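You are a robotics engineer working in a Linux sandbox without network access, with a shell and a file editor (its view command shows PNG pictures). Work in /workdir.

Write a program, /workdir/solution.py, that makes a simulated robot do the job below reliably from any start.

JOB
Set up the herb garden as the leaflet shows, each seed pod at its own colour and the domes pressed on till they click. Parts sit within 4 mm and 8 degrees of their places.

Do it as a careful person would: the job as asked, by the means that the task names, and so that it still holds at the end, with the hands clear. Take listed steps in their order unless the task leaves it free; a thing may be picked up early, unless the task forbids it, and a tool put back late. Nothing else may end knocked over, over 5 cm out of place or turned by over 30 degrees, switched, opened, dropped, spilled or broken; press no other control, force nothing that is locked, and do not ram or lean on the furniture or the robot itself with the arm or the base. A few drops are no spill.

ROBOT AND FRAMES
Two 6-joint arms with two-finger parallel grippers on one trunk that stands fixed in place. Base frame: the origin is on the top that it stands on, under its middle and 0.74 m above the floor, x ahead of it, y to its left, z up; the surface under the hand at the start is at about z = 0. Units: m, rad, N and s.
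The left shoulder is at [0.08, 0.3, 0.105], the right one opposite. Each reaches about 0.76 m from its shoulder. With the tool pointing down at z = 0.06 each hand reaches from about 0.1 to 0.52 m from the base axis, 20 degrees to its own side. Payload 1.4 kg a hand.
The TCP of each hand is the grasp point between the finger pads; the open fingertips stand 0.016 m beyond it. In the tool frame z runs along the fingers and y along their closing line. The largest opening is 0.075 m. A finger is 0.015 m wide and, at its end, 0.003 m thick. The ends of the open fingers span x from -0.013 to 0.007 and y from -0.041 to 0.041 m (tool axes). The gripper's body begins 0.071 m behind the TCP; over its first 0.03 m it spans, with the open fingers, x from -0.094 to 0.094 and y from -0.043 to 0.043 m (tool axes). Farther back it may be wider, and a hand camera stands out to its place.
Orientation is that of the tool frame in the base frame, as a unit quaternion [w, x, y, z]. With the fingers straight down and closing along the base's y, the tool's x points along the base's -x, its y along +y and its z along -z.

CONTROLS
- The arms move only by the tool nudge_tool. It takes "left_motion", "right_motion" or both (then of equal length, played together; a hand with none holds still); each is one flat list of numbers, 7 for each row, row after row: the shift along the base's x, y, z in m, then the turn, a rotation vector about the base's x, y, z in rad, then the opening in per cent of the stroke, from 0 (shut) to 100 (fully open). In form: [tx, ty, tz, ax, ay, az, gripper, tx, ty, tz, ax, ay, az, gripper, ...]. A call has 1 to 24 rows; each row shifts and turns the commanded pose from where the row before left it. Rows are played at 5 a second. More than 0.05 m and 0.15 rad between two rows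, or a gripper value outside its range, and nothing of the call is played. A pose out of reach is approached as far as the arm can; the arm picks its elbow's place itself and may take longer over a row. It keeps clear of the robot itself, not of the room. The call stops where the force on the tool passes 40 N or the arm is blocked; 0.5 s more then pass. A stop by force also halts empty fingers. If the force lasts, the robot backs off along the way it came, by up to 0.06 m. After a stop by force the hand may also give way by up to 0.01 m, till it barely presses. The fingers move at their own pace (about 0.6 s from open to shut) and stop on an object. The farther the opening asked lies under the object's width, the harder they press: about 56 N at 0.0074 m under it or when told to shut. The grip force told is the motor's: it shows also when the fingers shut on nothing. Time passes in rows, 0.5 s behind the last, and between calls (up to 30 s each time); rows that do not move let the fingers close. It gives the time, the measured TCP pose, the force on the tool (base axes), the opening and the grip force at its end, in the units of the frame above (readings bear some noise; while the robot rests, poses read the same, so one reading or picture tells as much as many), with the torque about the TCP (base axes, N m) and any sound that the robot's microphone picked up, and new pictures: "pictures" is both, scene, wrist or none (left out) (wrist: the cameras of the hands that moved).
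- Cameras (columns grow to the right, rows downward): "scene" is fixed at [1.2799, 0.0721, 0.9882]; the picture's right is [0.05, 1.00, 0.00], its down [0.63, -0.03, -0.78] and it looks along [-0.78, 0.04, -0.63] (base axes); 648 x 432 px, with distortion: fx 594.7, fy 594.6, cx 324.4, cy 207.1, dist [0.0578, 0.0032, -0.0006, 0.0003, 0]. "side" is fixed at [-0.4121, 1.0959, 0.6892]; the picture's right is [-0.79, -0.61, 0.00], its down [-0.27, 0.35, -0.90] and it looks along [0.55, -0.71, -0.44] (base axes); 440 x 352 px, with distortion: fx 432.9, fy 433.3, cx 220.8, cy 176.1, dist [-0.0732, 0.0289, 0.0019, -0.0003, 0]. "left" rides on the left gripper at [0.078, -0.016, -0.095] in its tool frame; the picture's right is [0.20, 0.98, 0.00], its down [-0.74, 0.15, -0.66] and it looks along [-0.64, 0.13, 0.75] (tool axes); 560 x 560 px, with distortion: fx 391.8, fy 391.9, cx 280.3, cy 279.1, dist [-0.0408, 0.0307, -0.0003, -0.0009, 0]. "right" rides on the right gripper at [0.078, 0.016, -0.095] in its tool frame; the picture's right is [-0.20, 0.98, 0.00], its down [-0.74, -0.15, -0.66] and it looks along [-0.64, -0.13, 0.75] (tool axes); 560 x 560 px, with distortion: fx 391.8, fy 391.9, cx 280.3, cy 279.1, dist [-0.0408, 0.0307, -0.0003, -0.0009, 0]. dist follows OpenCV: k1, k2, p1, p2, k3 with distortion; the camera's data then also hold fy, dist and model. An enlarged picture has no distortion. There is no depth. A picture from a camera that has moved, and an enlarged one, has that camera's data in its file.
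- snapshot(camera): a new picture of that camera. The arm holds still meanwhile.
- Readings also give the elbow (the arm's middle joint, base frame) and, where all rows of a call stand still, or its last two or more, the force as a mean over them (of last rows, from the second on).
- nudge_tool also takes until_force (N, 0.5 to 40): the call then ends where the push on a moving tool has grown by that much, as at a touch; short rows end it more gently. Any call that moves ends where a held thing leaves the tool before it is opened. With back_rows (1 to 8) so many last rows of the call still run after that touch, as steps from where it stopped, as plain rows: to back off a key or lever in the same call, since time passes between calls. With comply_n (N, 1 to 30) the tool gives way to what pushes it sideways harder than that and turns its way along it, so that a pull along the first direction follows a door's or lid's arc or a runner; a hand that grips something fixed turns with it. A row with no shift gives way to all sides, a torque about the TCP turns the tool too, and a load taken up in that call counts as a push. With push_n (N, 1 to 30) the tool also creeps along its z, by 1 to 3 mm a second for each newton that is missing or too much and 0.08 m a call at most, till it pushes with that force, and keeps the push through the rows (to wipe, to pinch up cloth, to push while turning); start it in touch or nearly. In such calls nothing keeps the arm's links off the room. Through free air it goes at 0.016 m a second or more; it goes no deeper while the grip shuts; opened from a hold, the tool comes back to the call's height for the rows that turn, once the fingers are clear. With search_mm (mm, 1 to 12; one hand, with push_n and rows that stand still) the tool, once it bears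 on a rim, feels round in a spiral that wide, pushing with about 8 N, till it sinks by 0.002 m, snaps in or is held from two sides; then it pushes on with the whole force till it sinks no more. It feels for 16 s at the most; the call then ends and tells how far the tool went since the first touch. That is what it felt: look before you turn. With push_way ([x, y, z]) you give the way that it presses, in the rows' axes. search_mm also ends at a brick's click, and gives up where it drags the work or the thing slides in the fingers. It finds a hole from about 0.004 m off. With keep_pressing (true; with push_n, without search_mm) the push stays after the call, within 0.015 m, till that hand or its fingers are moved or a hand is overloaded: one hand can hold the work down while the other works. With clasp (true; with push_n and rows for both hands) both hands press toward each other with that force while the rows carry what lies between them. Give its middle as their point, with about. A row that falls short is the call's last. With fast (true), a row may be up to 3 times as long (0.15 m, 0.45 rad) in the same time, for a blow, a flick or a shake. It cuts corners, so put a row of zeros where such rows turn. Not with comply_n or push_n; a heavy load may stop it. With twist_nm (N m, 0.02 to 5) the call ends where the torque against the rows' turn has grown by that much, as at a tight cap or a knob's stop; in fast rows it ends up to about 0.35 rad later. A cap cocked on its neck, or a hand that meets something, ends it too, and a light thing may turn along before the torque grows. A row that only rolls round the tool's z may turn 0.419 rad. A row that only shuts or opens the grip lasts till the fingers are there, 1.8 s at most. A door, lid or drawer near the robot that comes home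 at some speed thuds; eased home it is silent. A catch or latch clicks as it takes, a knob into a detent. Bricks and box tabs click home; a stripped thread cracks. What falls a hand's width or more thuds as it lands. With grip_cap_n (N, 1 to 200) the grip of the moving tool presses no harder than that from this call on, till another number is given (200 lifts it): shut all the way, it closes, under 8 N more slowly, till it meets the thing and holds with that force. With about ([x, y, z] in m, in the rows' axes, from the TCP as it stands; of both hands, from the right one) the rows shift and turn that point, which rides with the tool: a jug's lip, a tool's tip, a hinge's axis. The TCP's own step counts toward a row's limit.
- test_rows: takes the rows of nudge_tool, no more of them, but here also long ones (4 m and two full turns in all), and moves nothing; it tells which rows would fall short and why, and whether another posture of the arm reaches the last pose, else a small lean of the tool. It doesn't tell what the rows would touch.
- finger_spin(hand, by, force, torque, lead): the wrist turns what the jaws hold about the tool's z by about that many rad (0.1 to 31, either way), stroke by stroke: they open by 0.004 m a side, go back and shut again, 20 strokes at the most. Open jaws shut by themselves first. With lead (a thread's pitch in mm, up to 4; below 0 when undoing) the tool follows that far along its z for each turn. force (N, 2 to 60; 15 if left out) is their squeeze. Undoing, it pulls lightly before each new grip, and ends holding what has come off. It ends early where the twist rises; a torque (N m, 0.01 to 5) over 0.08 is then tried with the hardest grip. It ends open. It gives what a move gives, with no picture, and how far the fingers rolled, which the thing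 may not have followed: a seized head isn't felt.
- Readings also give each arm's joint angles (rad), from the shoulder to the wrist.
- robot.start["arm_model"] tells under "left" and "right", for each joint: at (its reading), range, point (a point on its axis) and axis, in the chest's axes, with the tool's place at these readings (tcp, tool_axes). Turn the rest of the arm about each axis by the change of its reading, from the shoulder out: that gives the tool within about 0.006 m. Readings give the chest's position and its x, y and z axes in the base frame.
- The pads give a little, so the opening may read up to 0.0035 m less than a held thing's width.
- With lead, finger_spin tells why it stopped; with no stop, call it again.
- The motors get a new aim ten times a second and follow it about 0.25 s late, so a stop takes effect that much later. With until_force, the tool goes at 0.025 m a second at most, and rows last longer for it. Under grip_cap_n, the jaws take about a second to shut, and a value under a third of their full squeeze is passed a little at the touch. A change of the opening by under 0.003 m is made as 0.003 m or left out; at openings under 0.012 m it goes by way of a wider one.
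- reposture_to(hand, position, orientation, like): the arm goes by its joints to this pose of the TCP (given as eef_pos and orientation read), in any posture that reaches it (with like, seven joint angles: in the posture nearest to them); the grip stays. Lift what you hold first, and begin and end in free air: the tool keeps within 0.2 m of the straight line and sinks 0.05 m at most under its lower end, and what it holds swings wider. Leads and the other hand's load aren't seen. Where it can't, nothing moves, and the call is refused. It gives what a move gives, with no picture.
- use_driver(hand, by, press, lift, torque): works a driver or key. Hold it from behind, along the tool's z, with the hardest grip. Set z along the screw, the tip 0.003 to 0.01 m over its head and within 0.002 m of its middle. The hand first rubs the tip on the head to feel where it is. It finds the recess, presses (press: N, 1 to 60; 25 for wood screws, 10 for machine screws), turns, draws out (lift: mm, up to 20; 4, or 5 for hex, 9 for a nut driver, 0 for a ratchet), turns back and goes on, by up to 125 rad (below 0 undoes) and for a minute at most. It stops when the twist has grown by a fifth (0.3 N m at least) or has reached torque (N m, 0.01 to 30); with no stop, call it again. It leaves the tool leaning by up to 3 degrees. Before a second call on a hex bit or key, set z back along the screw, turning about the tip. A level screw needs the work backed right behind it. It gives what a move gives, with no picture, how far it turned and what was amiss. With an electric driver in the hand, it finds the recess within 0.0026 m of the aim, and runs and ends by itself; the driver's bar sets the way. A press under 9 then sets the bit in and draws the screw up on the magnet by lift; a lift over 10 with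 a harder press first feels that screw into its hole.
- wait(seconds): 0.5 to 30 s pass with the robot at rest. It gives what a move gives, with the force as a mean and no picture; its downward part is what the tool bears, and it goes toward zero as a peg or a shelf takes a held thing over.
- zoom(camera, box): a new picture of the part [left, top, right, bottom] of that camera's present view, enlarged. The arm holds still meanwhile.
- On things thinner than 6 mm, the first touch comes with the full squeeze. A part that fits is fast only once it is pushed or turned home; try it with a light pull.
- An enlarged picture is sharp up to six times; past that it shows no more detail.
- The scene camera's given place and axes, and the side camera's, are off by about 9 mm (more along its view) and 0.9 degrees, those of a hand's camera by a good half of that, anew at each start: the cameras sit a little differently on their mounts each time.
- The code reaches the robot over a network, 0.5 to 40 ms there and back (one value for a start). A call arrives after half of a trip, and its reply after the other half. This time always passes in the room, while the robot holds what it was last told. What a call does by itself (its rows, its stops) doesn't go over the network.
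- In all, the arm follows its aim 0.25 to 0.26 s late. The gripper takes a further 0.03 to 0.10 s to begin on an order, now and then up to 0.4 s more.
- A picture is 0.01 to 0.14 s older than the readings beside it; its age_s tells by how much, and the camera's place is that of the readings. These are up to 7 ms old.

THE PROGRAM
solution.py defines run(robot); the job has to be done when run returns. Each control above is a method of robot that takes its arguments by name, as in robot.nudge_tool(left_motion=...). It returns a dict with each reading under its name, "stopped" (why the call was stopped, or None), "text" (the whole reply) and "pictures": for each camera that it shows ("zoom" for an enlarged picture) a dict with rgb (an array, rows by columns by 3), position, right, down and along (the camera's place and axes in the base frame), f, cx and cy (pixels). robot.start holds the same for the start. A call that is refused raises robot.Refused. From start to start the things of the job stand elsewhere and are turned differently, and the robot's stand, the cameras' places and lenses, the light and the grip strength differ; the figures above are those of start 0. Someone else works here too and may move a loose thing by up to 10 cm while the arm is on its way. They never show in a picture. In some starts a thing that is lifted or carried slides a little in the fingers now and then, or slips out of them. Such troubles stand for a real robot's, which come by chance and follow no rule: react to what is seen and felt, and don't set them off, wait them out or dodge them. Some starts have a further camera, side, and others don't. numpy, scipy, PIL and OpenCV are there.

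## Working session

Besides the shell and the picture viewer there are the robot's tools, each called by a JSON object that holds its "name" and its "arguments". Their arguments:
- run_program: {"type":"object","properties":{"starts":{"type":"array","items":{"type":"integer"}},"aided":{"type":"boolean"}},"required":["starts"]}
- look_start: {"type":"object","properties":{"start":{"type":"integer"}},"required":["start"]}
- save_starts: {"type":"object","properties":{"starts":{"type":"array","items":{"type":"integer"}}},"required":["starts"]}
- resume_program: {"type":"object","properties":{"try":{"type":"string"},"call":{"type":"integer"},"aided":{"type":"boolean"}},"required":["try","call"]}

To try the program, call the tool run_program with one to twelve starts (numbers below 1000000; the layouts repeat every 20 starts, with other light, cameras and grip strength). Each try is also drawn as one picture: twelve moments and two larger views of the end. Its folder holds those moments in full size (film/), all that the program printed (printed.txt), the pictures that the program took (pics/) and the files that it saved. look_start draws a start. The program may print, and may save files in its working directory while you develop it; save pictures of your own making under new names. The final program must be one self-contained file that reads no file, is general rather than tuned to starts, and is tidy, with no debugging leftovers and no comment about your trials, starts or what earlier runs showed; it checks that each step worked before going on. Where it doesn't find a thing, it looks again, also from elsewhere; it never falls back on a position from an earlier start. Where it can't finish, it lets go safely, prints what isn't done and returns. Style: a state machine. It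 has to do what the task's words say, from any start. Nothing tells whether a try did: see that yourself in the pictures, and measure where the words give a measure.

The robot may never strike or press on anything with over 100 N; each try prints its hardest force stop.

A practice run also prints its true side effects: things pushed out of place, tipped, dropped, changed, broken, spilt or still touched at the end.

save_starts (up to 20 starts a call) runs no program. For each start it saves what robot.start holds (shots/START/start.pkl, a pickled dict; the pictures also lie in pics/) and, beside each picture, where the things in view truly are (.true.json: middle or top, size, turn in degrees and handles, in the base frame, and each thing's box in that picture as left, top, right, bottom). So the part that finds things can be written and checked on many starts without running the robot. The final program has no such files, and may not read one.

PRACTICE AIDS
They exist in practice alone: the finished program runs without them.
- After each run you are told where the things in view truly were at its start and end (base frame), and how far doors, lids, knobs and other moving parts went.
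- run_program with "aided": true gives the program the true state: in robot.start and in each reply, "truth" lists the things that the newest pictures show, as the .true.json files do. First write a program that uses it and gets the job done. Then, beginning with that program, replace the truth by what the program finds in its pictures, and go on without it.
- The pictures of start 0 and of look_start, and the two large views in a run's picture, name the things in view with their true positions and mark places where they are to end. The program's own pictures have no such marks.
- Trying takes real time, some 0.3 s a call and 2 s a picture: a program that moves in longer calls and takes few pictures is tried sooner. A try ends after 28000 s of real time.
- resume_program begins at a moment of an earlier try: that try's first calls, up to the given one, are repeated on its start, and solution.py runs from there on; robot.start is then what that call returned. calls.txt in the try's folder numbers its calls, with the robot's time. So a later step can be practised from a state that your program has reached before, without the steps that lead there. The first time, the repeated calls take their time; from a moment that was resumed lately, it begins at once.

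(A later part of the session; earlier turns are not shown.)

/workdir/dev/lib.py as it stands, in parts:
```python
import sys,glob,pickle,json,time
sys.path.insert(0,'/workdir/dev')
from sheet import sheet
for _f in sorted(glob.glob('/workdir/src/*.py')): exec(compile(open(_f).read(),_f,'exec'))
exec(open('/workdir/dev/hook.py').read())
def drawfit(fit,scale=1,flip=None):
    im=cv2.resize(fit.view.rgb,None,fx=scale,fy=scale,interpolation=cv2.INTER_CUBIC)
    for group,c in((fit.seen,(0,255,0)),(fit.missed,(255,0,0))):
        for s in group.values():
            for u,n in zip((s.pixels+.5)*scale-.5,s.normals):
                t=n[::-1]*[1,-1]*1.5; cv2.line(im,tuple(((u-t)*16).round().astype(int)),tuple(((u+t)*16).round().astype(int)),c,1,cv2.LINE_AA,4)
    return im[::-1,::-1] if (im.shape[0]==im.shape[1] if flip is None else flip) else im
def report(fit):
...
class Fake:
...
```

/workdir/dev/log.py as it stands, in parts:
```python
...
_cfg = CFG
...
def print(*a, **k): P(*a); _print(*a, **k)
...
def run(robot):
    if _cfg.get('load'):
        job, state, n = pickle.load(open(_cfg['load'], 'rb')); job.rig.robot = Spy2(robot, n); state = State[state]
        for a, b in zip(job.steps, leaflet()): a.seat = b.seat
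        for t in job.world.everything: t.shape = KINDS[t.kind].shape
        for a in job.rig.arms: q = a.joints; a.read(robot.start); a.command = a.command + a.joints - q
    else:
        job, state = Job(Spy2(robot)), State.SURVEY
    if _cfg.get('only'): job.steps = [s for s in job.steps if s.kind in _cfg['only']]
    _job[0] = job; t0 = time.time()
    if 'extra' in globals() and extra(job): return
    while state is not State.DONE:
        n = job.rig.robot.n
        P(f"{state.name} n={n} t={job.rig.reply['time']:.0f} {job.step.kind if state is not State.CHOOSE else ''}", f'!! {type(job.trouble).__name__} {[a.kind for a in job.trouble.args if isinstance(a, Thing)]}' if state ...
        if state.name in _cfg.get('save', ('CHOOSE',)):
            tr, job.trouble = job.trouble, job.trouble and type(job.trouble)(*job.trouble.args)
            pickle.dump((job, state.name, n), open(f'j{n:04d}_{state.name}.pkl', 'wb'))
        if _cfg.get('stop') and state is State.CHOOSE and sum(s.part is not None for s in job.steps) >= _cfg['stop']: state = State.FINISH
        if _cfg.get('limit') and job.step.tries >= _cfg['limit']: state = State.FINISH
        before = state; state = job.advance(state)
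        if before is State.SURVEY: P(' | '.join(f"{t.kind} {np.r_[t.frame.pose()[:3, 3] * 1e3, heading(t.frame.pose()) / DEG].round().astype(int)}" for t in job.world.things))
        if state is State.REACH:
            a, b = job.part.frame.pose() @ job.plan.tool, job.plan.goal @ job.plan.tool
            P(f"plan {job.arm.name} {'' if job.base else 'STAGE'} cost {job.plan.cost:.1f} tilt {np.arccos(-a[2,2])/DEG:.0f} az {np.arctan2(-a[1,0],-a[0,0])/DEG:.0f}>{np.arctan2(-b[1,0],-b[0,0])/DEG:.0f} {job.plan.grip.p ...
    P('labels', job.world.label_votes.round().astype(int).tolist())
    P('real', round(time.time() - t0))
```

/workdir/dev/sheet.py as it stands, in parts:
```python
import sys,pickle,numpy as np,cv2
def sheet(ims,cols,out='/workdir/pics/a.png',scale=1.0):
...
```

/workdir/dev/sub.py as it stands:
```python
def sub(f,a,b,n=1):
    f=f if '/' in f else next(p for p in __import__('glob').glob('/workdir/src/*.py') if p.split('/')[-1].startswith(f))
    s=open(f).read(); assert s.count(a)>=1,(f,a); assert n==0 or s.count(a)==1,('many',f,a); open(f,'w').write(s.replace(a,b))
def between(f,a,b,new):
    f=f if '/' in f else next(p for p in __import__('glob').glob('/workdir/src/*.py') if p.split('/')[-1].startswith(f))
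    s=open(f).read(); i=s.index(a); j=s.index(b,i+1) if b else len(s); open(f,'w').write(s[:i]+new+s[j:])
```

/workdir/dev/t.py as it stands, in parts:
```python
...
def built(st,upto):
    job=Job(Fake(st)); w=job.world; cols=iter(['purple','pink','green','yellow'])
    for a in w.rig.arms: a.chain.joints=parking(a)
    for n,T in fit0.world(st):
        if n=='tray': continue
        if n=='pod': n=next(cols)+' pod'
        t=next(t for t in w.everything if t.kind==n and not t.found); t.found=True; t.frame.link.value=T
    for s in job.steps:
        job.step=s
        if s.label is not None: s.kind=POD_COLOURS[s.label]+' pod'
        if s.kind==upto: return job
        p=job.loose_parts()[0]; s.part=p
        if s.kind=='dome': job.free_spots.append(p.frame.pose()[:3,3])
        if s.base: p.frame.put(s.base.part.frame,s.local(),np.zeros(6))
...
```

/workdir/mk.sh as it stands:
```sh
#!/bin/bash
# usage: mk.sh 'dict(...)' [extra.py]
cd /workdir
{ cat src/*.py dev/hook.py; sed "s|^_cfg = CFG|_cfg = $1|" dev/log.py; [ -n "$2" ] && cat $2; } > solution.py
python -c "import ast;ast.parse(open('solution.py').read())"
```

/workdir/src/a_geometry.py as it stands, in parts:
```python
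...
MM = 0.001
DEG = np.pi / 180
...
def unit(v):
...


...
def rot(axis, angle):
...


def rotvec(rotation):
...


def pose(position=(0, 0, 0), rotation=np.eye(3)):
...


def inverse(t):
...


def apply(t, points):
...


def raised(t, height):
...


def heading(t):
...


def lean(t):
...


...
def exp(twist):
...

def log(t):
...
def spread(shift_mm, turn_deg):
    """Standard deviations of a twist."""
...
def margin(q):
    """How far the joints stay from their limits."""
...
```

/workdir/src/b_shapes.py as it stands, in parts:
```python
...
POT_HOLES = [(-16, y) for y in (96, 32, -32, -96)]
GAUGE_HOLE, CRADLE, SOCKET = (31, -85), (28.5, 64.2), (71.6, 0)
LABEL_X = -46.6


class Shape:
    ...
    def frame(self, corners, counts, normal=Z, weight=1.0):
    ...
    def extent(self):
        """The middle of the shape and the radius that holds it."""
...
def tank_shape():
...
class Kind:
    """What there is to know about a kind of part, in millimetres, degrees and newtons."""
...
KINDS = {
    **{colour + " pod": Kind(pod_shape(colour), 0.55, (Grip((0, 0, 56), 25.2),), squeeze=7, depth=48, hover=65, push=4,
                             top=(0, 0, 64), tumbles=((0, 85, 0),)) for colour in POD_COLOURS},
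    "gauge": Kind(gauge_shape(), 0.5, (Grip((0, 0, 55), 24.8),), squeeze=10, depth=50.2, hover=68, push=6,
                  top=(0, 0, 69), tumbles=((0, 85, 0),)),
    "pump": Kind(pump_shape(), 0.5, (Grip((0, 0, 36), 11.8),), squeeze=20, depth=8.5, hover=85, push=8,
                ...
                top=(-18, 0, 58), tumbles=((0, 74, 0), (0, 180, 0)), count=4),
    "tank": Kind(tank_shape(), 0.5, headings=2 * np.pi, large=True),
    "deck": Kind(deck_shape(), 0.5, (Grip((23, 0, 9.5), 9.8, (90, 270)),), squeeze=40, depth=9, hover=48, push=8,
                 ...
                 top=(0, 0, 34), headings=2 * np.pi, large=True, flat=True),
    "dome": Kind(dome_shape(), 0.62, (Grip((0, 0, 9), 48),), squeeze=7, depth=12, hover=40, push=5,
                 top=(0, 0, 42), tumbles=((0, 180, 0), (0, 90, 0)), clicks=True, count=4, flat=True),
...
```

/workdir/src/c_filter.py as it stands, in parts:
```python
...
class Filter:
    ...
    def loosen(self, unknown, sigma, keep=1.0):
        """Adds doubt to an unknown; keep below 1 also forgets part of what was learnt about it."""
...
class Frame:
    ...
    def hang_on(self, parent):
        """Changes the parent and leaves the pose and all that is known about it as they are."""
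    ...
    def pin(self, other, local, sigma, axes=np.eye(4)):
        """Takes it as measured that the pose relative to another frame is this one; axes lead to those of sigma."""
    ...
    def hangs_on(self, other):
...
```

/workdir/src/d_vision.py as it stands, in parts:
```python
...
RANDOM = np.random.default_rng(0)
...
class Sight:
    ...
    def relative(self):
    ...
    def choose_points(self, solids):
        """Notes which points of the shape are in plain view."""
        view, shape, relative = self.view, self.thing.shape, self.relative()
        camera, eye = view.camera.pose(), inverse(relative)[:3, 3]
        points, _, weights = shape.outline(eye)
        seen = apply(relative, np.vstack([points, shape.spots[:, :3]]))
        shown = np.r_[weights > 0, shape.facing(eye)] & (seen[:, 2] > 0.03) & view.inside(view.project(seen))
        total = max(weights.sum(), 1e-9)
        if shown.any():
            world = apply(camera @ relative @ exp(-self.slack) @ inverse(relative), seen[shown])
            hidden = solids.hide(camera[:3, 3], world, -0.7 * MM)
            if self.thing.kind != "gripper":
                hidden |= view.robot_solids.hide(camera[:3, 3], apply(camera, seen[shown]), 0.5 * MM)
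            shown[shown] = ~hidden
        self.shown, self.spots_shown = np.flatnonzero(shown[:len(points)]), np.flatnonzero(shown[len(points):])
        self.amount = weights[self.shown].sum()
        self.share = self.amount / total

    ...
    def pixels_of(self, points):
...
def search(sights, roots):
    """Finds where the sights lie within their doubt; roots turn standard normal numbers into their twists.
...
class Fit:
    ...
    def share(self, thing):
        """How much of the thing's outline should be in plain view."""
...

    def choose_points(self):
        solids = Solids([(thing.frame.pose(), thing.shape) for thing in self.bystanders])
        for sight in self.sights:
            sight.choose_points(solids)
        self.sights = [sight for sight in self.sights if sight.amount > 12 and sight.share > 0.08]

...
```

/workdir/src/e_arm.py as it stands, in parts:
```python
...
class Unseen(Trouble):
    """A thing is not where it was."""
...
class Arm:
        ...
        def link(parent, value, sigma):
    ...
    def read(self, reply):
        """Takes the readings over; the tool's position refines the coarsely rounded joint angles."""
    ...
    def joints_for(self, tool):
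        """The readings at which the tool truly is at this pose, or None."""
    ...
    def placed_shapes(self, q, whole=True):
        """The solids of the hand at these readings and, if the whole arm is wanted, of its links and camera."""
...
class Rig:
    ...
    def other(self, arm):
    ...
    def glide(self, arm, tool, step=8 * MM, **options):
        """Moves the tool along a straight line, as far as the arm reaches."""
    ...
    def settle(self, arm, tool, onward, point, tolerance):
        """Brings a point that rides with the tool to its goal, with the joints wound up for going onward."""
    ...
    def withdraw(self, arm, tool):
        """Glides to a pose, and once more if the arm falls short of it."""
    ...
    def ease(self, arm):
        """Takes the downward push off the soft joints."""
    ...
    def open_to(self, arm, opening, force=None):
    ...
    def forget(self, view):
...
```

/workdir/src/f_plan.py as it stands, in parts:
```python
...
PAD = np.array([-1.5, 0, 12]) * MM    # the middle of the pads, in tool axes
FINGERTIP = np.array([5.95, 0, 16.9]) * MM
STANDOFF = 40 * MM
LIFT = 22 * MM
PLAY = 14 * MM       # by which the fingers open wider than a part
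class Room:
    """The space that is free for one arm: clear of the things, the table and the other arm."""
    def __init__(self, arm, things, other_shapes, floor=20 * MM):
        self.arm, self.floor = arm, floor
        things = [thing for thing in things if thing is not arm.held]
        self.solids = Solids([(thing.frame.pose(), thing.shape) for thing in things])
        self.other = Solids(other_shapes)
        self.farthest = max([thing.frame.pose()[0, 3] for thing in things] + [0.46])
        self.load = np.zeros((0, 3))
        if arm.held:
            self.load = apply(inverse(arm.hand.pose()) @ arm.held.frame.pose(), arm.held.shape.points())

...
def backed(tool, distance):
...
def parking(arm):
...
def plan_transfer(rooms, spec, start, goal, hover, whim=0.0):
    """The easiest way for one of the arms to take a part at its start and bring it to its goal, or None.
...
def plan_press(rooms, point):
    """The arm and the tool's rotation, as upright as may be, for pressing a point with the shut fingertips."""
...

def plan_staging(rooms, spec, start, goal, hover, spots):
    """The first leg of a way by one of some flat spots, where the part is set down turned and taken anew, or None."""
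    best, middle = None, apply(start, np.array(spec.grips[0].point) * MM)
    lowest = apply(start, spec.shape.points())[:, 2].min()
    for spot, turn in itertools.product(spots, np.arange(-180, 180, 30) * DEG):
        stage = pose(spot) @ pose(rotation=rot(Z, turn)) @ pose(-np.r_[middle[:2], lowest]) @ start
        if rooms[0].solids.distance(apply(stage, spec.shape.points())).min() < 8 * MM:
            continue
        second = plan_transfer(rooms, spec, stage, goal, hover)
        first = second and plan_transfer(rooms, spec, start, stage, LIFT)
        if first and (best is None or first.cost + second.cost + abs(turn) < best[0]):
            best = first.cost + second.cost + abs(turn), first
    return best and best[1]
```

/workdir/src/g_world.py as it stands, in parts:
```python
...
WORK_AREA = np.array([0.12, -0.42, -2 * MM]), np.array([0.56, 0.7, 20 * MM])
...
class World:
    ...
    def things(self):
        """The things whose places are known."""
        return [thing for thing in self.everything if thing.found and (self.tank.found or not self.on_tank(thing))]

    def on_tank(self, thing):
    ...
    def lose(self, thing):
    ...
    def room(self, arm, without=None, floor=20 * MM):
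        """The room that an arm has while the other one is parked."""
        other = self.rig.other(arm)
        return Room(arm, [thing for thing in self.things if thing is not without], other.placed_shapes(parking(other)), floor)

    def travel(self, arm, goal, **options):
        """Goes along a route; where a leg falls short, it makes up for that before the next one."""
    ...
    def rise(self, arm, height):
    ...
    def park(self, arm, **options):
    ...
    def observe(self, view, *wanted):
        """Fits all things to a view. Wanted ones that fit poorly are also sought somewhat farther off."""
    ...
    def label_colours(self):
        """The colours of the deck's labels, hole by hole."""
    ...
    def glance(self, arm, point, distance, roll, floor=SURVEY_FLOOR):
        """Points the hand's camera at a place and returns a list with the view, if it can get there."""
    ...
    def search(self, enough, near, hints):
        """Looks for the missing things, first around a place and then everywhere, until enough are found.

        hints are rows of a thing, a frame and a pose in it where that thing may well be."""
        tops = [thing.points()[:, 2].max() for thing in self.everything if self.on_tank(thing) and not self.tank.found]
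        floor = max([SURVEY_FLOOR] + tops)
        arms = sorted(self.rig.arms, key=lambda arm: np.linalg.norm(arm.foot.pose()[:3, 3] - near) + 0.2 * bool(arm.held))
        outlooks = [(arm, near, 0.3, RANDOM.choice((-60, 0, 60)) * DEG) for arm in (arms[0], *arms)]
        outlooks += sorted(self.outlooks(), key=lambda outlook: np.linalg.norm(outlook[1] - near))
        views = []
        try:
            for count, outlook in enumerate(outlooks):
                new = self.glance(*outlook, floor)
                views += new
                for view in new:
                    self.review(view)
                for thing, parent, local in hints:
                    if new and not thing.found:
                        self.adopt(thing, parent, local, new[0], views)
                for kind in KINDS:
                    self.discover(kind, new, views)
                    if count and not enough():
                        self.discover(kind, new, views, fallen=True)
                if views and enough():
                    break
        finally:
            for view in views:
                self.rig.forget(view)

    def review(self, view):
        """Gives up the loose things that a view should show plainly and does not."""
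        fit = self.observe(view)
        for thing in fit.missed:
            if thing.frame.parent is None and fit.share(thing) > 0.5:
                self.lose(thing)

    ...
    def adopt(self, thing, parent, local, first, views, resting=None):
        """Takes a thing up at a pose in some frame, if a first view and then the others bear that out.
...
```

View /workdir/pics/a.png

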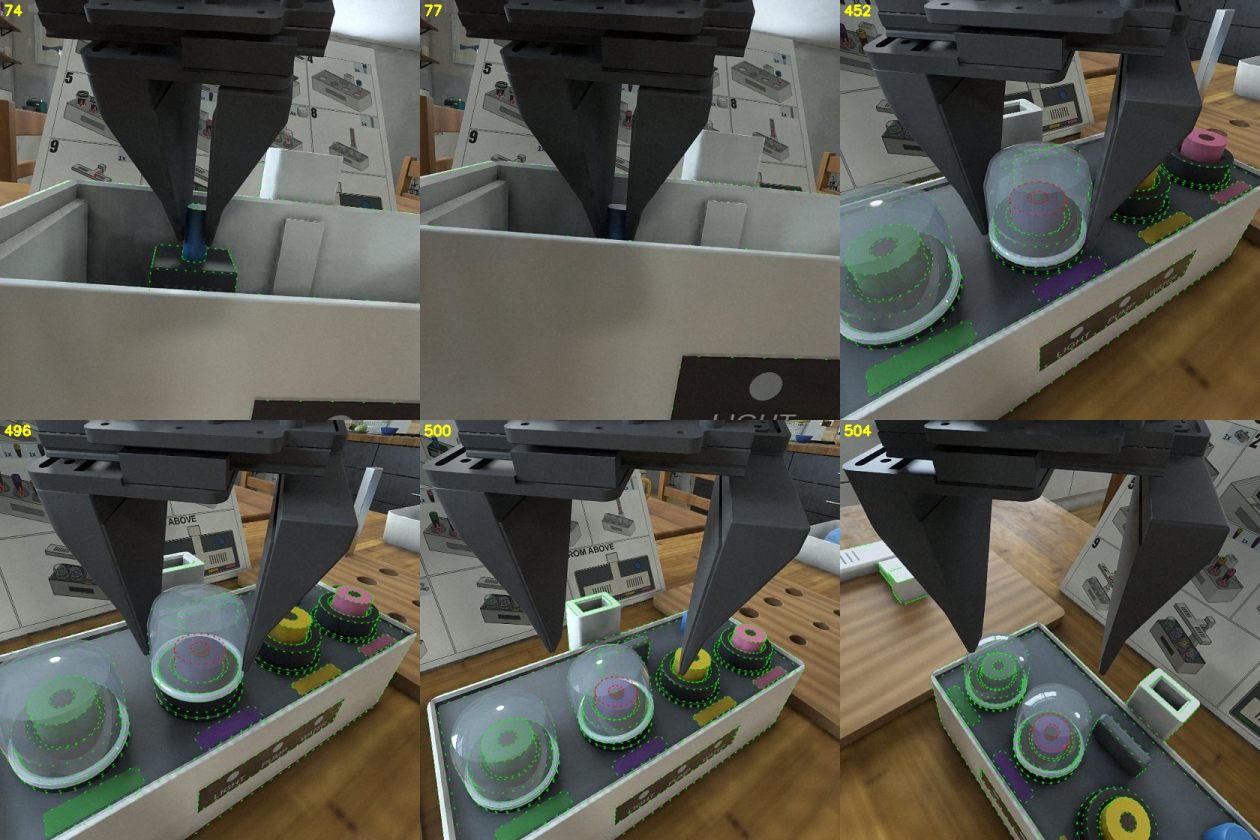

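```bash
cd /workdir; cat > src/h_job.py <<'EOF'
# ----------------------------------------------------------------------------------------------
# The job.

MOST_SETBACKS = 10
SEATED = 3 * MM            # the height over its seat up to which a part needs no push
NEARLY_SEATED = 4.5 * MM
CLICK_FORCES = (10, 16, 21, 26)


class State(Enum):
    SURVEY = auto()     # find the things
    CHOOSE = auto()     # take the leaflet's next step and plan it
    FIND = auto()       # look for what is missing
    REACH = auto()      # bring the fingers round the part
    GRASP = auto()      # shut them and lift
    CARRY = auto()      # take the part over its seat
    ALIGN = auto()      # line it up
    INSERT = auto()     # lower it home
    RELEASE = auto()    # let go and back off
    CHECK = auto()      # see whether it sits
    PRESS = auto()      # push it home from above
    RECOVER = auto()    # get clear after a trouble
    FINISH = auto()     # clear the hands and tell what is not done
    DONE = auto()


@dataclass(eq=False)
class Step:
    """One part of the leaflet: it goes to a seat on the part of an earlier step."""
    kind: str
    base: "Step" = None
    seat: tuple = (0, 0, 0)
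    label: int = None         # a pod goes by the colour of this label
    part: Thing = None        # once it sits
    clicked: bool = False
    setbacks: int = 0

    def local(self):
        return pose(np.array(self.seat) * MM)

    def place(self):
        return self.base.part.frame.pose() @ self.local()

    def misfit(self, part):
        """How far a part lies to the side of the seat, how far above it, and how far it is turned."""
        spec, offset = KINDS[self.kind], inverse(self.place()) @ part.frame.pose()
        turn = abs(heading(offset)) if spec.headings else 0.0
        turn = min(turn, np.pi - turn) if spec.reversible else turn
        return np.linalg.norm(apply(offset, spec.depth * MM * Z)[:2]), offset[2, 3], max(lean(offset), turn)

    def entered_by(self, part):
        """Whether a part is so placed that a push from above may take it home."""
        spec, (aside, height, turn) = KINDS[self.kind], self.misfit(part)
        return aside < 5 * MM and turn < (15 if spec.clicks else 7) * DEG and -5 * MM < height < (spec.depth + 2) * MM


def leaflet():
    tank = Step("tank")
    deck = Step("deck", tank, (0, 0, 66))
    pots = [Step("pot", deck, (*hole, -36.3)) for hole in POT_HOLES]
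    post = Step("post", tank, (*SOCKET, 60))
    return [tank, Step("pump", tank, (*CRADLE, 7)), deck, Step("gauge", deck, (*GAUGE_HOLE, -44.2)), *pots,
            *(Step("pod", pot, (0, 0, 4), label) for label, pot in enumerate(pots)),
            *(Step("dome", pot, (0, 0, 46.3)) for pot in pots), post, Step("lamp", post, (0, 0, 130))]


def shows_grille(sight, side):
    """Whether a long face of the pump shows the bars of its grille."""
    across = np.linspace(-13, 13, 53)
    points = np.array([[(15 * side, y, z) for y in across] for z in (10, 14, 18)]) * MM
    light = cv2.remap(sight.view.tones[..., 0], sight.pixels_of(points).astype(np.float32), None, cv2.INTER_LINEAR).mean(0)
    return abs((light - light.mean()) @ np.exp(2j * np.pi * across / 4.1)) / len(across) > 0.015


class Job:
    def __init__(self, robot):
        self.world = World(robot)
        self.rig, self.belief = self.world.rig, self.world.belief
        self.steps = leaflet()
        self.step, self.arm = self.steps[0], self.rig.arms[0]
        self.part = self.plan = self.trouble = None
        self.origin = None              # where the part last rested on the table
        self.base = self.goal = None    # it is on its way to this pose on this thing, or on the table
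        self.pushes = 0
        self.spots = []                 # flat places where a part may be set down

    def run(self):
        state = State.SURVEY
        while state is not State.DONE:
            state = self.advance(state)

    def advance(self, state):
        clicks = self.rig.clicks
        try:
            following = getattr(self, state.name.lower())()
        except Trouble as trouble:
            self.trouble = trouble
            self.step.setbacks += 1
            following = State.RECOVER if self.step.setbacks < MOST_SETBACKS + 4 else State.FINISH
        self.step.clicked |= self.rig.clicks > clicks and state in (State.INSERT, State.PRESS)
        return following

    # What the states share.

    @property
    def spec(self):
        return KINDS[self.step.kind]

    def loose_parts(self):
        used = [step.part for step in self.steps]
        return [thing for thing in self.world.things if thing.kind == self.step.kind and thing not in used]

    def all_at_hand(self):
        return self.world.tank.found and bool(self.loose_parts())

    def target(self):
        return self.base.frame.pose() @ self.goal if self.base else self.goal

    def grasping(self, distance):
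        """The tool's pose at a distance behind its grip on the part."""
        return backed(self.part.frame.pose() @ self.plan.tool, distance)

    def seating(self, height):
        """The tool's pose with the held part at a height over its goal."""
        return raised(self.target(), height) @ inverse(self.part.frame.link.value)

    def height(self):
        return self.step.misfit(self.part)[1]

    def unsettle(self, thing, shift_mm, turn_deg):
        """Allows for a thing having been pushed a little."""
        spin = turn_deg if KINDS[thing.kind].headings else 0
        self.belief.loosen(thing.frame.link, spread(shift_mm, (turn_deg, turn_deg, spin)))

    def look(self, may_be_hidden=False):
        """Takes a picture, which has to show the part and, near its seat, what it is to sit on."""
        world, part = self.world, self.part
        near = self.base and np.linalg.norm((self.target() - part.frame.pose())[:2, 3]) < 40 * MM
        fit = world.observe(self.rig.view(self.arm.name), part, *([world.tank, self.base] if near else []))
        if near and not any(world.on_tank(thing) for thing in fit.seen if thing is not part):
            raise Unseen(world.tank)
        if near and fit.lacks(self.base):
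            raise Unseen(self.base)
        if fit.lacks(part) or not (may_be_hidden or part in fit.seen):
            raise Unseen(part)
        return fit

    def servo(self, goal, onward, point, tolerance):
        """Corrects and looks until a point of the tool is in line with its goal. Returns by how much it is still off."""
        for count in itertools.count():
            tool, hand = goal(), self.arm.hand.pose()
            miss = apply(hand, point) - apply(tool, point)
            aside, askew = np.linalg.norm(np.cross(miss, onward)), np.linalg.norm(rotvec((inverse(tool) @ hand)[:3, :3]))
            if count == 3 or (aside < tolerance * (1 + count / 4) and abs(miss @ onward) < 3 * MM and askew < 1.2 * DEG):
                return aside
            self.rig.settle(self.arm, tool, onward, point, 0.7 * tolerance)
            self.look(may_be_hidden=True)

    def put_back(self):
        self.base, self.goal = None, self.origin
        return State.CARRY

    def let_go(self):
        arm, part = self.arm, self.part
        arm.held = None
        part.frame.hang_on(self.base and self.base.frame)
        self.unsettle(part, 1, 1.5)
        self.rig.open_to(arm, self.plan.grip.width * MM + PLAY)
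        self.rig.withdraw(arm, backed(arm.hand.pose(), STANDOFF))

    # The states.

    def survey(self):
        self.world.survey()
        self.spots = [thing.frame.pose()[:3, 3] for thing in self.world.things if thing.kind == "dome"]
        return State.CHOOSE

    def choose(self):
        for step in self.steps:
            if step.part and not step.part.found:
                step.part = None
        step = next((step for step in self.steps if step.part is None), None)
        if step is None or step.setbacks >= MOST_SETBACKS:
            return State.FINISH
        if step is not self.step:
            self.step, self.part, self.origin = step, None, None
        if step.label is not None:
            step.kind = self.world.label_colours()[step.label] + " pod"
        if not self.all_at_hand():
            return State.FIND
        if step.base is None:
            step.part = self.world.tank
            return State.CHOOSE
        parts = sorted(self.loose_parts(), key=lambda thing: np.linalg.norm((thing.frame.pose() - step.place())[:3, 3]))
        if parts[0].frame.parent is None and step.entered_by(parts[0]):
            self.part, self.base, self.goal = parts[0], step.base.part, step.local()
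            self.part.frame.hang_on(self.base.frame)
            return State.CHECK
        for self.base, self.part in itertools.product((step.base.part, None), parts):
            self.plan = self.plan_move()
            if self.plan:
                self.arm, self.pushes = self.plan.arm, 0
                self.goal = inverse(self.base.frame.pose()) @ self.plan.goal if self.base else self.plan.goal
                return State.REACH
        step.setbacks += 3
        return State.FIND

    def plan_move(self):
        """Plans the part's way to its seat or, with no base, to where it can be taken anew."""
        spec, start, place = self.spec, self.part.frame.pose(), self.step.place()
        rooms = [self.world.room(arm, self.part, self.part.points()[:, 2].min()) for arm in self.rig.arms]
        if self.base:
            return plan_transfer(rooms, spec, start, place, spec.hover * MM, whim=float(self.step.setbacks > 1))
        here = np.r_[apply(start, np.array(spec.grips[0].point) * MM)[:2], rooms[0].floor]
        return plan_staging(rooms, spec, start, place, [here] if spec.flat or lean(start) > 45 * DEG else self.spots)

    def find(self):
        lost = self.part if self.world.tank.found else self.world.tank
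        near = lost.middle() if lost and lost.middle()[0] > WORK_AREA[0][0] else np.mean(WORK_AREA, 0)
        hints = [(thing, None, thing.frame.pose()) for thing in self.world.everything]
        if self.step.base and self.world.tank.found:
            hints += [(thing, self.step.base.part.frame, self.step.local())
                      for thing in self.world.everything if thing.kind == self.step.kind]
        self.world.search(self.all_at_hand, near * [1, 1, 0.5], hints)
        if not self.all_at_hand():
            self.step.setbacks += 3
        if self.arm.held:
            return State.CARRY if self.world.tank.found else self.put_back()
        return State.CHOOSE

    def reach(self):
        arm, part, planned = self.arm, self.part, self.part.frame.pose()
        self.world.park(self.rig.other(arm))
        arm.opening = self.plan.grip.width * MM + PLAY
        self.world.travel(arm, arm.joints_for(self.grasping(STANDOFF)))
        sight = self.look().seen[part]
        facing = unit(inverse(sight.relative())[:3, 3])[0]
        if part.kind == "pump" and abs(facing) > 0.3 and shows_grille(sight, np.sign(facing)) != (facing < 0):
            part.frame.link.value = part.frame.link.value @ pose(rotation=rot(Z, np.pi))
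        moved = log(inverse(planned) @ part.frame.pose())
        if np.linalg.norm(moved[:3]) > 20 * MM or np.linalg.norm(moved[3:]) > 12 * DEG:
            self.step.setbacks += 1
            return State.CHOOSE
        onward = self.grasping(0)[:3, 2]
        self.servo(lambda: self.grasping(STANDOFF), onward, PAD, 3 * MM)
        self.rig.glide(arm, self.grasping(0))
        self.look()
        if self.servo(lambda: self.grasping(0), onward, PAD, 2 * MM) > 4.5 * MM:
            raise Blocked
        return State.GRASP

    def grasp(self):
        arm, part, width = self.arm, self.part, self.plan.grip.width * MM
        if self.origin is None or not self.world.on_tank(part):
            self.origin = part.frame.pose()
        part.frame.hang_on(arm.hand)
        self.rig.open_to(arm, 0, self.spec.squeeze)
        self.unsettle(part, 1.5, 1.5)
        self.look(may_be_hidden=True)
        pads = apply(inverse(self.grasping(0)) @ arm.hand.pose(), PAD) - PAD
        if not width - 4.5 * MM < arm.width < width + 1.5 * MM or np.linalg.norm(pads) > 6.5 * MM:
            raise Blocked
        arm.held, arm.least_width = part, min(0.6 * arm.width, arm.width - 3 * MM)
        self.step.clicked = False
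        self.rig.withdraw(arm, raised(arm.hand.pose(), LIFT))
        self.unsettle(part, 0.7, 1.5)
        self.look(may_be_hidden=True)
        return State.CARRY

    def carry(self):
        arm, goal = self.arm, self.goal
        for turn in filter(self.spec.turnable, np.array([0, 15, -15, 30, -30, 60, -60, 180, 0]) * DEG):
            self.goal = goal @ pose(rotation=rot(Z, turn))
            reachable = min(margin(arm.joints_for(self.seating(height))) for height in (0, self.plan.hover)) > 0.02
            if reachable:
                break
        if self.base and (not reachable or self.step.setbacks >= MOST_SETBACKS):
            return self.put_back()
        self.world.park(self.rig.other(arm))
        self.world.travel(arm, arm.joints_for(self.seating(self.plan.hover)))
        self.unsettle(self.part, 0.5, 1)
        return State.ALIGN

    def align(self):
        in_hole = self.base or (not self.spec.flat and self.goal[2, 3] < 10 * MM)
        entry = (self.spec.depth + 5) * MM if in_hole else 6 * MM
        self.look()
        self.servo(lambda: self.seating(max(self.plan.hover, entry)), -Z, self.part.frame.link.value[:3, 3], 2.5 * MM)
        self.rig.glide(self.arm, self.seating(entry))
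        self.unsettle(self.part, 0.3, 0.3)
        self.look(may_be_hidden=True)
        self.servo(lambda: self.seating(entry), -Z, self.part.frame.link.value[:3, 3], 0.9 * MM)
        return State.INSERT

    def insert(self):
        arm, spec = self.arm, self.spec
        self.rig.glide(arm, self.seating(2 * MM), step=4 * MM, until_force=12)
        self.rig.press(arm, spec.push)
        if not self.base or self.sunk() < NEARLY_SEATED:
            return State.RELEASE
        self.rig.press(arm, spec.push + 3, 1, search_mm=4)
        if self.sunk() < NEARLY_SEATED or (self.step.setbacks and self.step.entered_by(self.part)):
            return State.RELEASE
        self.step.setbacks += 1
        self.rig.ease(arm)
        self.rig.withdraw(arm, raised(arm.hand.pose(), (spec.depth + 10) * MM - self.height()))
        self.unsettle(self.part, 1, 1.5)
        return State.CARRY

    def sunk(self):
        """How high the held part still is after a push, which may have slid the fingers along it."""
        part = self.part
        self.unsettle(part, (0.7, 0.7, 2), 1)
        if self.height() < 0:
            part.frame.link.value = part.frame.link.value @ pose(-self.height() * Z)
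        if not KINDS[self.base.kind].large:
            self.unsettle(self.base, (1, 1, 0), 0.5)
        self.look(may_be_hidden=True)
        return self.height()

    def release(self):
        self.rig.ease(self.arm)
        self.let_go()
        return State.CHECK

    def check(self):
        step, part = self.step, self.part
        seen = part in self.look(may_be_hidden=True).seen
        if not self.base:
            return State.CHOOSE
        if not seen or not step.entered_by(part) or (self.height() > SEATED and not self.spec.clicks):
            self.unsettle(part, 1.5, 2)
            for view in self.world.glance(self.arm, part.middle(), 0.2, RANDOM.choice((-60, 60)) * DEG, 0.1):
                seen |= part in self.world.observe(view, part).seen
                self.rig.forget(view)
        if not seen:
            raise Unseen(part)
        low = self.height() < (NEARLY_SEATED if self.pushes else SEATED)
        if step.entered_by(part) and (step.clicked or (low and (self.pushes > 2 or not self.spec.clicks))):
            step.part = part
            seated = step.local() @ pose(rotation=rot(Z, heading(part.frame.link.value)))
            part.frame.pin(self.base.frame, seated, spread((2, 2, 1), (2, 2, 99)))
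            return State.CHOOSE
        if step.entered_by(part) and self.pushes < 3:
            return State.PRESS
        step.setbacks += 1
        return State.CHOOSE

    def press(self):
        part, clicks = self.part, self.rig.clicks
        top = np.array(self.spec.top) * MM
        self.pushes += 1
        arm, rotation = plan_press([self.world.room(arm) for arm in self.rig.arms], apply(part.frame.pose(), top))
        self.arm = arm

        def over(height):
            return pose(apply(part.frame.pose(), top) + height * Z, rotation) @ pose(-FINGERTIP)

        self.world.park(self.rig.other(arm))
        self.world.travel(arm, arm.joints_for(over(25 * MM)))
        self.rig.open_to(arm, 0, 10)
        self.look()
        self.servo(lambda: over(10 * MM), -Z, FINGERTIP, 1.5 * MM)
        self.rig.glide(arm, over(2 * MM), until_force=12)
        for force in CLICK_FORCES if self.spec.clicks else (self.spec.push + 4 * self.pushes,):
            self.rig.press(arm, force)
            if self.rig.clicks > clicks or np.linalg.norm((over(0) - arm.hand.pose())[:2, 3]) > 6 * MM:
                break
        self.rig.ease(arm)
        self.rig.withdraw(arm, raised(arm.hand.pose(), 25 * MM))
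        self.unsettle(part, (1, 1, 3), 3)
        return State.CHECK

    def recover(self):
        arm, part, trouble = self.arm, self.part, self.trouble
        unseen = trouble.args[0] if isinstance(trouble, Unseen) else None
        if isinstance(trouble, Slipped):
            arm.held = None
            self.world.lose(part)
        self.rig.ease(arm)
        if arm.held and unseen is part and not self.base:
            self.rig.glide(arm, self.seating(0), until_force=12)
            return State.RELEASE
        if part and part.frame.parent is arm.hand and not arm.held:
            self.base = None
            self.let_go()
        elif arm.opening and not arm.held:
            self.rig.withdraw(arm, backed(arm.hand.pose(), STANDOFF / 2))
        self.world.rise(arm, max(arm.hand.pose()[2, 3] + 40 * MM, 0.2))
        if unseen and unseen is not arm.held:
            self.world.lose(unseen)
        if arm.held and unseen and unseen is not self.world.tank:
            return self.put_back()
        return State.FIND

    def finish(self):
        with contextlib.suppress(Trouble):
            if self.arm.held:
                self.base = None
                self.rig.glide(self.arm, raised(self.arm.hand.pose(), -self.part.points()[:, 2].min()), until_force=12)
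                self.rig.press(self.arm, 4)
                self.rig.ease(self.arm)
                self.let_go()
        for arm in self.rig.arms:
            with contextlib.suppress(Trouble):
                self.world.park(arm)
        left = [step.kind for step in self.steps if step.part is None]
        print("Not done: " + ", ".join(left) if left else "The herb garden is set up.")
        return State.DONE


def run(robot):
    Job(robot).run()
EOF
python - <<'EOF'
exec(open('/workdir/dev/sub.py').read())
sub('d','''    def choose_points(self):
        solids''','''    def lacks(self, thing):
        """Whether the picture should show a thing plainly and does not."""
        return thing in self.missed and self.share(thing) > 0.35

    def choose_points(self):
        solids''')
sub('g','''        return [thing for thing in self.everything if thing.found and (self.tank.found or not self.on_tank(thing))]''',
'''        lost = [thing.frame for thing in self.everything if not thing.found]
        return [thing for thing in self.everything if not any(thing.frame.hangs_on(frame) for frame in lost)]''')
sub('g','''        return Room(arm, [thing for thing in self.things if thing is not without], other.placed_shapes(parking(other)), floor)''',
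'''        moving = [arm.hand] + ([without.frame] if without else [])
        things = [thing for thing in self.things if not any(thing.frame.hangs_on(frame) for frame in moving)]
        return Room(arm, things, other.placed_shapes(parking(other)), floor)''')
sub('f','''        things = [thing for thing in things if thing is not arm.held]
''','')
sub('f','def plan_staging(rooms, spec, start, goal, hover, spots):','def plan_staging(rooms, spec, start, goal, spots):')
sub('f','second = plan_transfer(rooms, spec, stage, goal, hover)','second = plan_transfer(rooms, spec, stage, goal, spec.hover * MM)')
sub('g','''                for thing, parent, local in hints:
                    if new and not thing.found:
                        self.adopt(thing, parent, local, new[0], views)''','''                for thing, parent, local in hints:
                    middle = apply((parent.pose() if parent else np.eye(4)) @ local, thing.shape.extent()[0])
                    if new and not thing.found and self.free_for(thing, middle):
                        self.adopt(thing, parent, local, new[0], views)''')
sub('g','''    def review(self, view):''','''    def free_for(self, thing, middle):
        """Whether no other thing of its kind is known to be at this place."""
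        return all(np.linalg.norm(other.middle() - middle) > 20 * MM for other in self.things if other.kind == thing.kind)

    def review(self, view):''')
sub('b','squeeze=7, depth=12, hover=40','squeeze=10, depth=12, hover=40')
sub('dev/log.py',"job.step.tries >= _cfg['limit']: state = State.FINISH","job.step.setbacks >= _cfg['limit'] and not job.arm.held: state = State.FINISH")
sub('dev/log.py',"from {(job.origin[:3,3]*1e3).round()}","from {(job.part.frame.pose()[:3,3]*1e3).round()}")
sub('dev/t.py',"job.free_spots.append","job.spots.append")
EOF
./mk.sh "dict(draw=1,save=('CHOOSE','INSERT'),limit=4,only=('tank','post','lamp'))"
```

```text
(no output)
```

{"name": "run_program", "arguments": {"starts": [25,46]}}

```text
start 25: the program ran to its end; ended at 99 s after 39 calls; force stops 0; side effects: none; picture: runs/020_start25/film.png
truly, at the start (base frame, m): herb garden tank middle [0.32, 0.162, 0.053], turned -82.0 degrees; water pump middle [0.463, -0.06, 0.043], turned -90.0 degrees; growing deck middle [0.335, 0.398, 0.03], turned 3.0 degrees; water gauge middle [0.463, -0.15, 0.039], turned -90.0 degrees; net pot middle [0.385, -0.042, 0.033], turned -90.0 degrees; basil seed pod middle [0.309, -0.166, 0.036], turned -90.0 degrees; net pot middle [0.385, -0.104, 0.033], turned -90.0 degrees; thyme seed pod middle [0.309, -0.042, 0.036], turned -90.0 degrees; net pot middle [0.385, -0.166, 0.033], turned -90.0 degrees; dill seed pod middle [0.309, -0.228, 0.036], turned -90.0 degrees; net pot middle [0.385, -0.228, 0.033], turned -90.0 degrees; chive seed pod middle [0.309, -0.104, 0.036], turned -90.0 degrees; lamp post middle [0.463, -0.228, 0.077], turned -90.0 degrees; grow lamp middle [0.327, 0.532, 0.033], turned -177.0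 degrees; pod dome middle [0.235, -0.042, 0.037], turned -90.0 degrees; pod dome middle [0.235, -0.104, 0.037], turned -90.0 degrees
truly, at the end (base frame, m): herb garden tank middle [0.32, 0.162, 0.053], turned -82.0 degrees; water pump middle [0.463, -0.06, 0.043], turned -90.0 degrees; growing deck middle [0.335, 0.398, 0.03], turned 3.0 degrees; water gauge middle [0.463, -0.15, 0.039], turned -90.0 degrees; net pot middle [0.385, -0.042, 0.033], turned -90.0 degrees; basil seed pod middle [0.309, -0.166, 0.036], turned -90.0 degrees; net pot middle [0.385, -0.104, 0.033], turned -90.0 degrees; thyme seed pod middle [0.309, -0.042, 0.036], turned -90.0 degrees; net pot middle [0.385, -0.166, 0.033], turned -90.0 degrees; dill seed pod middle [0.309, -0.228, 0.036], turned -90.0 degrees; net pot middle [0.385, -0.228, 0.033], turned -90.0 degrees; chive seed pod middle [0.309, -0.104, 0.036], turned -90.0 degrees; lamp post middle [0.463, -0.228, 0.077], turned -90.0 degrees; grow lamp middle [0.327, 0.532, 0.033], turned -177.0 degrees; pod dome middle [0.235, -0.042, 0.037], turned -90.0 degrees; pod dome middle [0.235, -0.104, 0.037], turned -90.0 degrees
Not done: post, lamp

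start 46: the program ran to its end; ended at 99 s after 39 calls; force stops 0; side effects: none; picture: runs/020_start46/film.png
truly, at the start (base frame, m): herb garden tank middle [0.335, 0.153, 0.053], turned -83.0 degrees; water pump middle [0.463, -0.06, 0.043], turned -90.0 degrees; growing deck middle [0.335, 0.379, 0.03], turned 1.0 degrees; water gauge middle [0.463, -0.15, 0.039], turned -90.0 degrees; net pot middle [0.385, -0.042, 0.033], turned -90.0 degrees; basil seed pod middle [0.309, -0.166, 0.036], turned -90.0 degrees; net pot middle [0.385, -0.104, 0.033], turned -90.0 degrees; thyme seed pod middle [0.309, -0.042, 0.036], turned -90.0 degrees; net pot middle [0.385, -0.166, 0.033], turned -90.0 degrees; dill seed pod middle [0.309, -0.228, 0.036], turned -90.0 degrees; net pot middle [0.385, -0.228, 0.033], turned -90.0 degrees; chive seed pod middle [0.309, -0.104, 0.036], turned -90.0 degrees; lamp post middle [0.463, -0.228, 0.077], turned -90.0 degrees; grow lamp middle [0.332, 0.513, 0.033], turned -179.0 degrees; pod dome middle [0.235, -0.042, 0.037], turned -90.0 degrees; pod dome middle [0.235, -0.104, 0.037], turned -90.0 degrees
truly, at the end (base frame, m): herb garden tank middle [0.335, 0.153, 0.053], turned -83.0 degrees; water pump middle [0.463, -0.06, 0.043], turned -90.0 degrees; growing deck middle [0.335, 0.379, 0.03], turned 1.0 degrees; water gauge middle [0.463, -0.15, 0.039], turned -90.0 degrees; net pot middle [0.385, -0.042, 0.033], turned -90.0 degrees; basil seed pod middle [0.309, -0.166, 0.036], turned -90.0 degrees; net pot middle [0.385, -0.104, 0.033], turned -90.0 degrees; thyme seed pod middle [0.309, -0.042, 0.036], turned -90.0 degrees; net pot middle [0.385, -0.166, 0.033], turned -90.0 degrees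; dill seed pod middle [0.309, -0.228, 0.036], turned -90.0 degrees; net pot middle [0.385, -0.228, 0.033], turned -90.0 degrees; chive seed pod middle [0.309, -0.104, 0.036], turned -90.0 degrees; lamp post middle [0.463, -0.228, 0.077], turned -90.0 degrees; grow lamp middle [0.332, 0.513, 0.033], turned -179.0 degrees; pod dome middle [0.235, -0.042, 0.037], turned -90.0 degrees; pod dome middle [0.235, -0.104, 0.037], turned -90.0 degrees
Not done: post, lamp
```

```bash
cd /workdir; cut -c1-700 runs/020_start25/log.txt;  cut -c1-700 runs/020_start46/log.txt; ls -l --time-style=full-iso runs/020_start*/{log.txt,j0000*,j0029*} 2>/dev/null
```

```text
SURVEY n=0 t=0 tank
green pod [ 320 -162 4 1] | purple pod [317 -38 6 1] | yellow pod [ 320 -225 5 1] | pink pod [ 318 -100 5 1] | gauge [ 475 -145 2 1] | pump [474 -55 14 1] | pot [394 -38 3 0] | pot [ 395 -100 3 1] | pot [ 397 -225 3 0] | pot [ 396 -162 3 1] | tank [313 165 0 9] | deck [339 403 16 94] | lamp [332 488 18 -86] | dome [ 243 -100 19 0] | dome [ 244 -163 18 0] | post [ 492 -224 -3 -1]
CHOOSE n=36 t=66
CHOOSE n=36 t=66
FIND n=36 t=66 post
@38 yellow:74/10 gauge:61/9 pot:56/8 pot:68/6 !post:13/10
adopt post hint [ 489. -224. -3. 0. 0. 1.]
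CHOOSE n=38 t=94
FIND n=38 t=94 post
Not done: post, lamp
labels [[0, 0, 0, 0], [0, 0, 0, 0], [0, 0, 0, 0], [0, 0, 0, 0]]
real 109
SURVEY n=0 t=0 tank
green pod [ 317 -168 5 0] | purple pod [316 -44 5 1] | yellow pod [ 317 -231 5 1] | pink pod [ 316 -106 5 1] | gauge [ 472 -152 2 1] | pump [472 -62 14 1] | pot [ 395 -231 3 1] | pot [ 393 -168 4 1] | pot [ 393 -106 4 1] | pot [393 -44 3 1] | tank [327 150 0 7] | deck [339 377 16 92] | lamp [336 463 19 -88] | dome [241 -45 19 0] | dome [ 242 -106 19 0] | dome [ 242 -169 18 0] | post [ 472 -230 4 1]
CHOOSE n=35 t=65
CHOOSE n=35 t=65
FIND n=35 t=65 post
@38 gauge:67/10 pump:85/10 pot:62/7 pot:66/6 pot:65/5 post:63/10
CHOOSE n=38 t=94
FIND n=38 t=94 post
Not done: post, lamp
labels [[0, 0, 0, 0], [0, 0, 0, 0], [0, 0, 0, 0], [0, 0, 0, 0]]
real 120
-rw-r--r-- 1 agent agent 688 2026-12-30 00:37:22.052549273 +0000 runs/020_start25/log.txt
-rw-r--r-- 1 agent agent 672 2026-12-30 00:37:24.292278465 +0000 runs/020_start46/log.txt
```

```bash
cd /workdir; ls runs/020_start25 | head -20; python - <<'EOF'
import cv2,sys,glob
sys.path.insert(0,'dev')
from sheet import sheet
fs=['runs/020_start25/o0038.jpg',glob.glob('runs/020_start25/a0*')[0],'runs/020_start46/o0038.jpg']
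ims=[cv2.imread(f)[:,:,::-1] for f in fs]
p=sorted(glob.glob('runs/020_start25/pics/*right.png'))
print(p)
ims+=[cv2.imread(f)[::-1,::-1,::-1] for f in p[-5:-2]]
sheet(ims,3,scale=.8)
EOF
```

```text
a0038_post.jpg
calls.txt
film
film.png
j0036_CHOOSE.pkl
j0038_CHOOSE.pkl
log.txt
mot.txt
o0038.jpg
pics
printed.txt
solution.py
['runs/020_start25/pics/000_right.png', 'runs/020_start25/pics/008_right.png', 'runs/020_start25/pics/033_right.png', 'runs/020_start25/pics/038_right.png', 'runs/020_start25/pics/043_right.png', 'runs/020_start25/pics/045_right.png', 'runs/020_start25/pics/048_right.png']
```

View /workdir/pics/a.png

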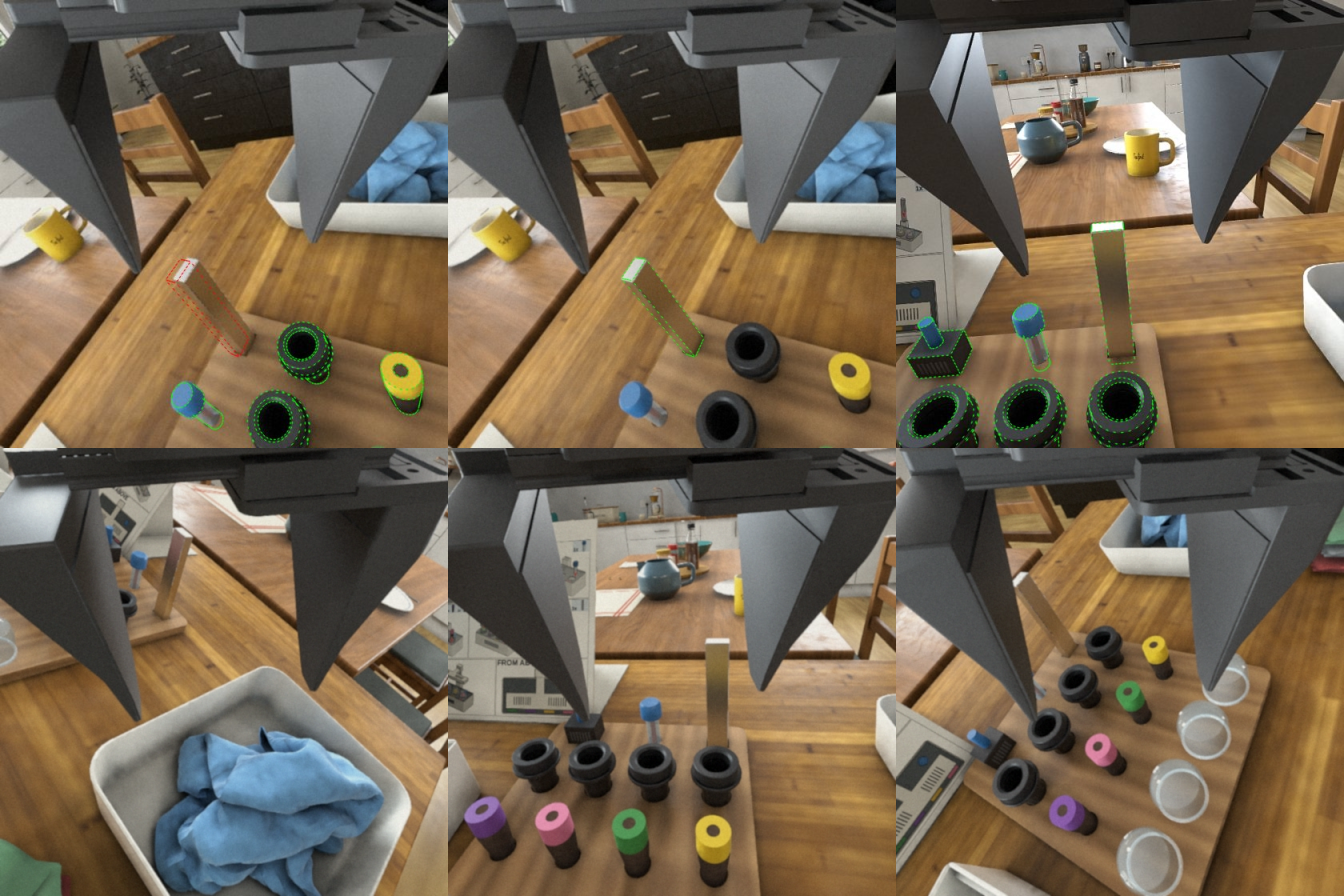

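```bash
cd /workdir; python - <<'EOF'
exec(open('/workdir/dev/sub.py').read())
sub('d','''        total = max(weights.sum(), 1e-9)
''','''        if self.thing.frame.parent is None and not KINDS[self.thing.kind].flat:
            shown[:len(points)] &= points[:, 2] > TRAY_DEPTH
        total = max(weights.sum(), 1e-9)
''')
sub('b','LABEL_X = -46.6\n','LABEL_X = -46.6\nTRAY_DEPTH = 12 * MM\n')
sub('b','"tank": Kind(tank_shape(), 0.5, headings=2 * np.pi, large=True),','"tank": Kind(tank_shape(), 0.5, headings=2 * np.pi, large=True, flat=True),')
EOF
./mk.sh "dict(draw=1,save=('CHOOSE','INSERT'),limit=6)"
```

```text
(no output)
```

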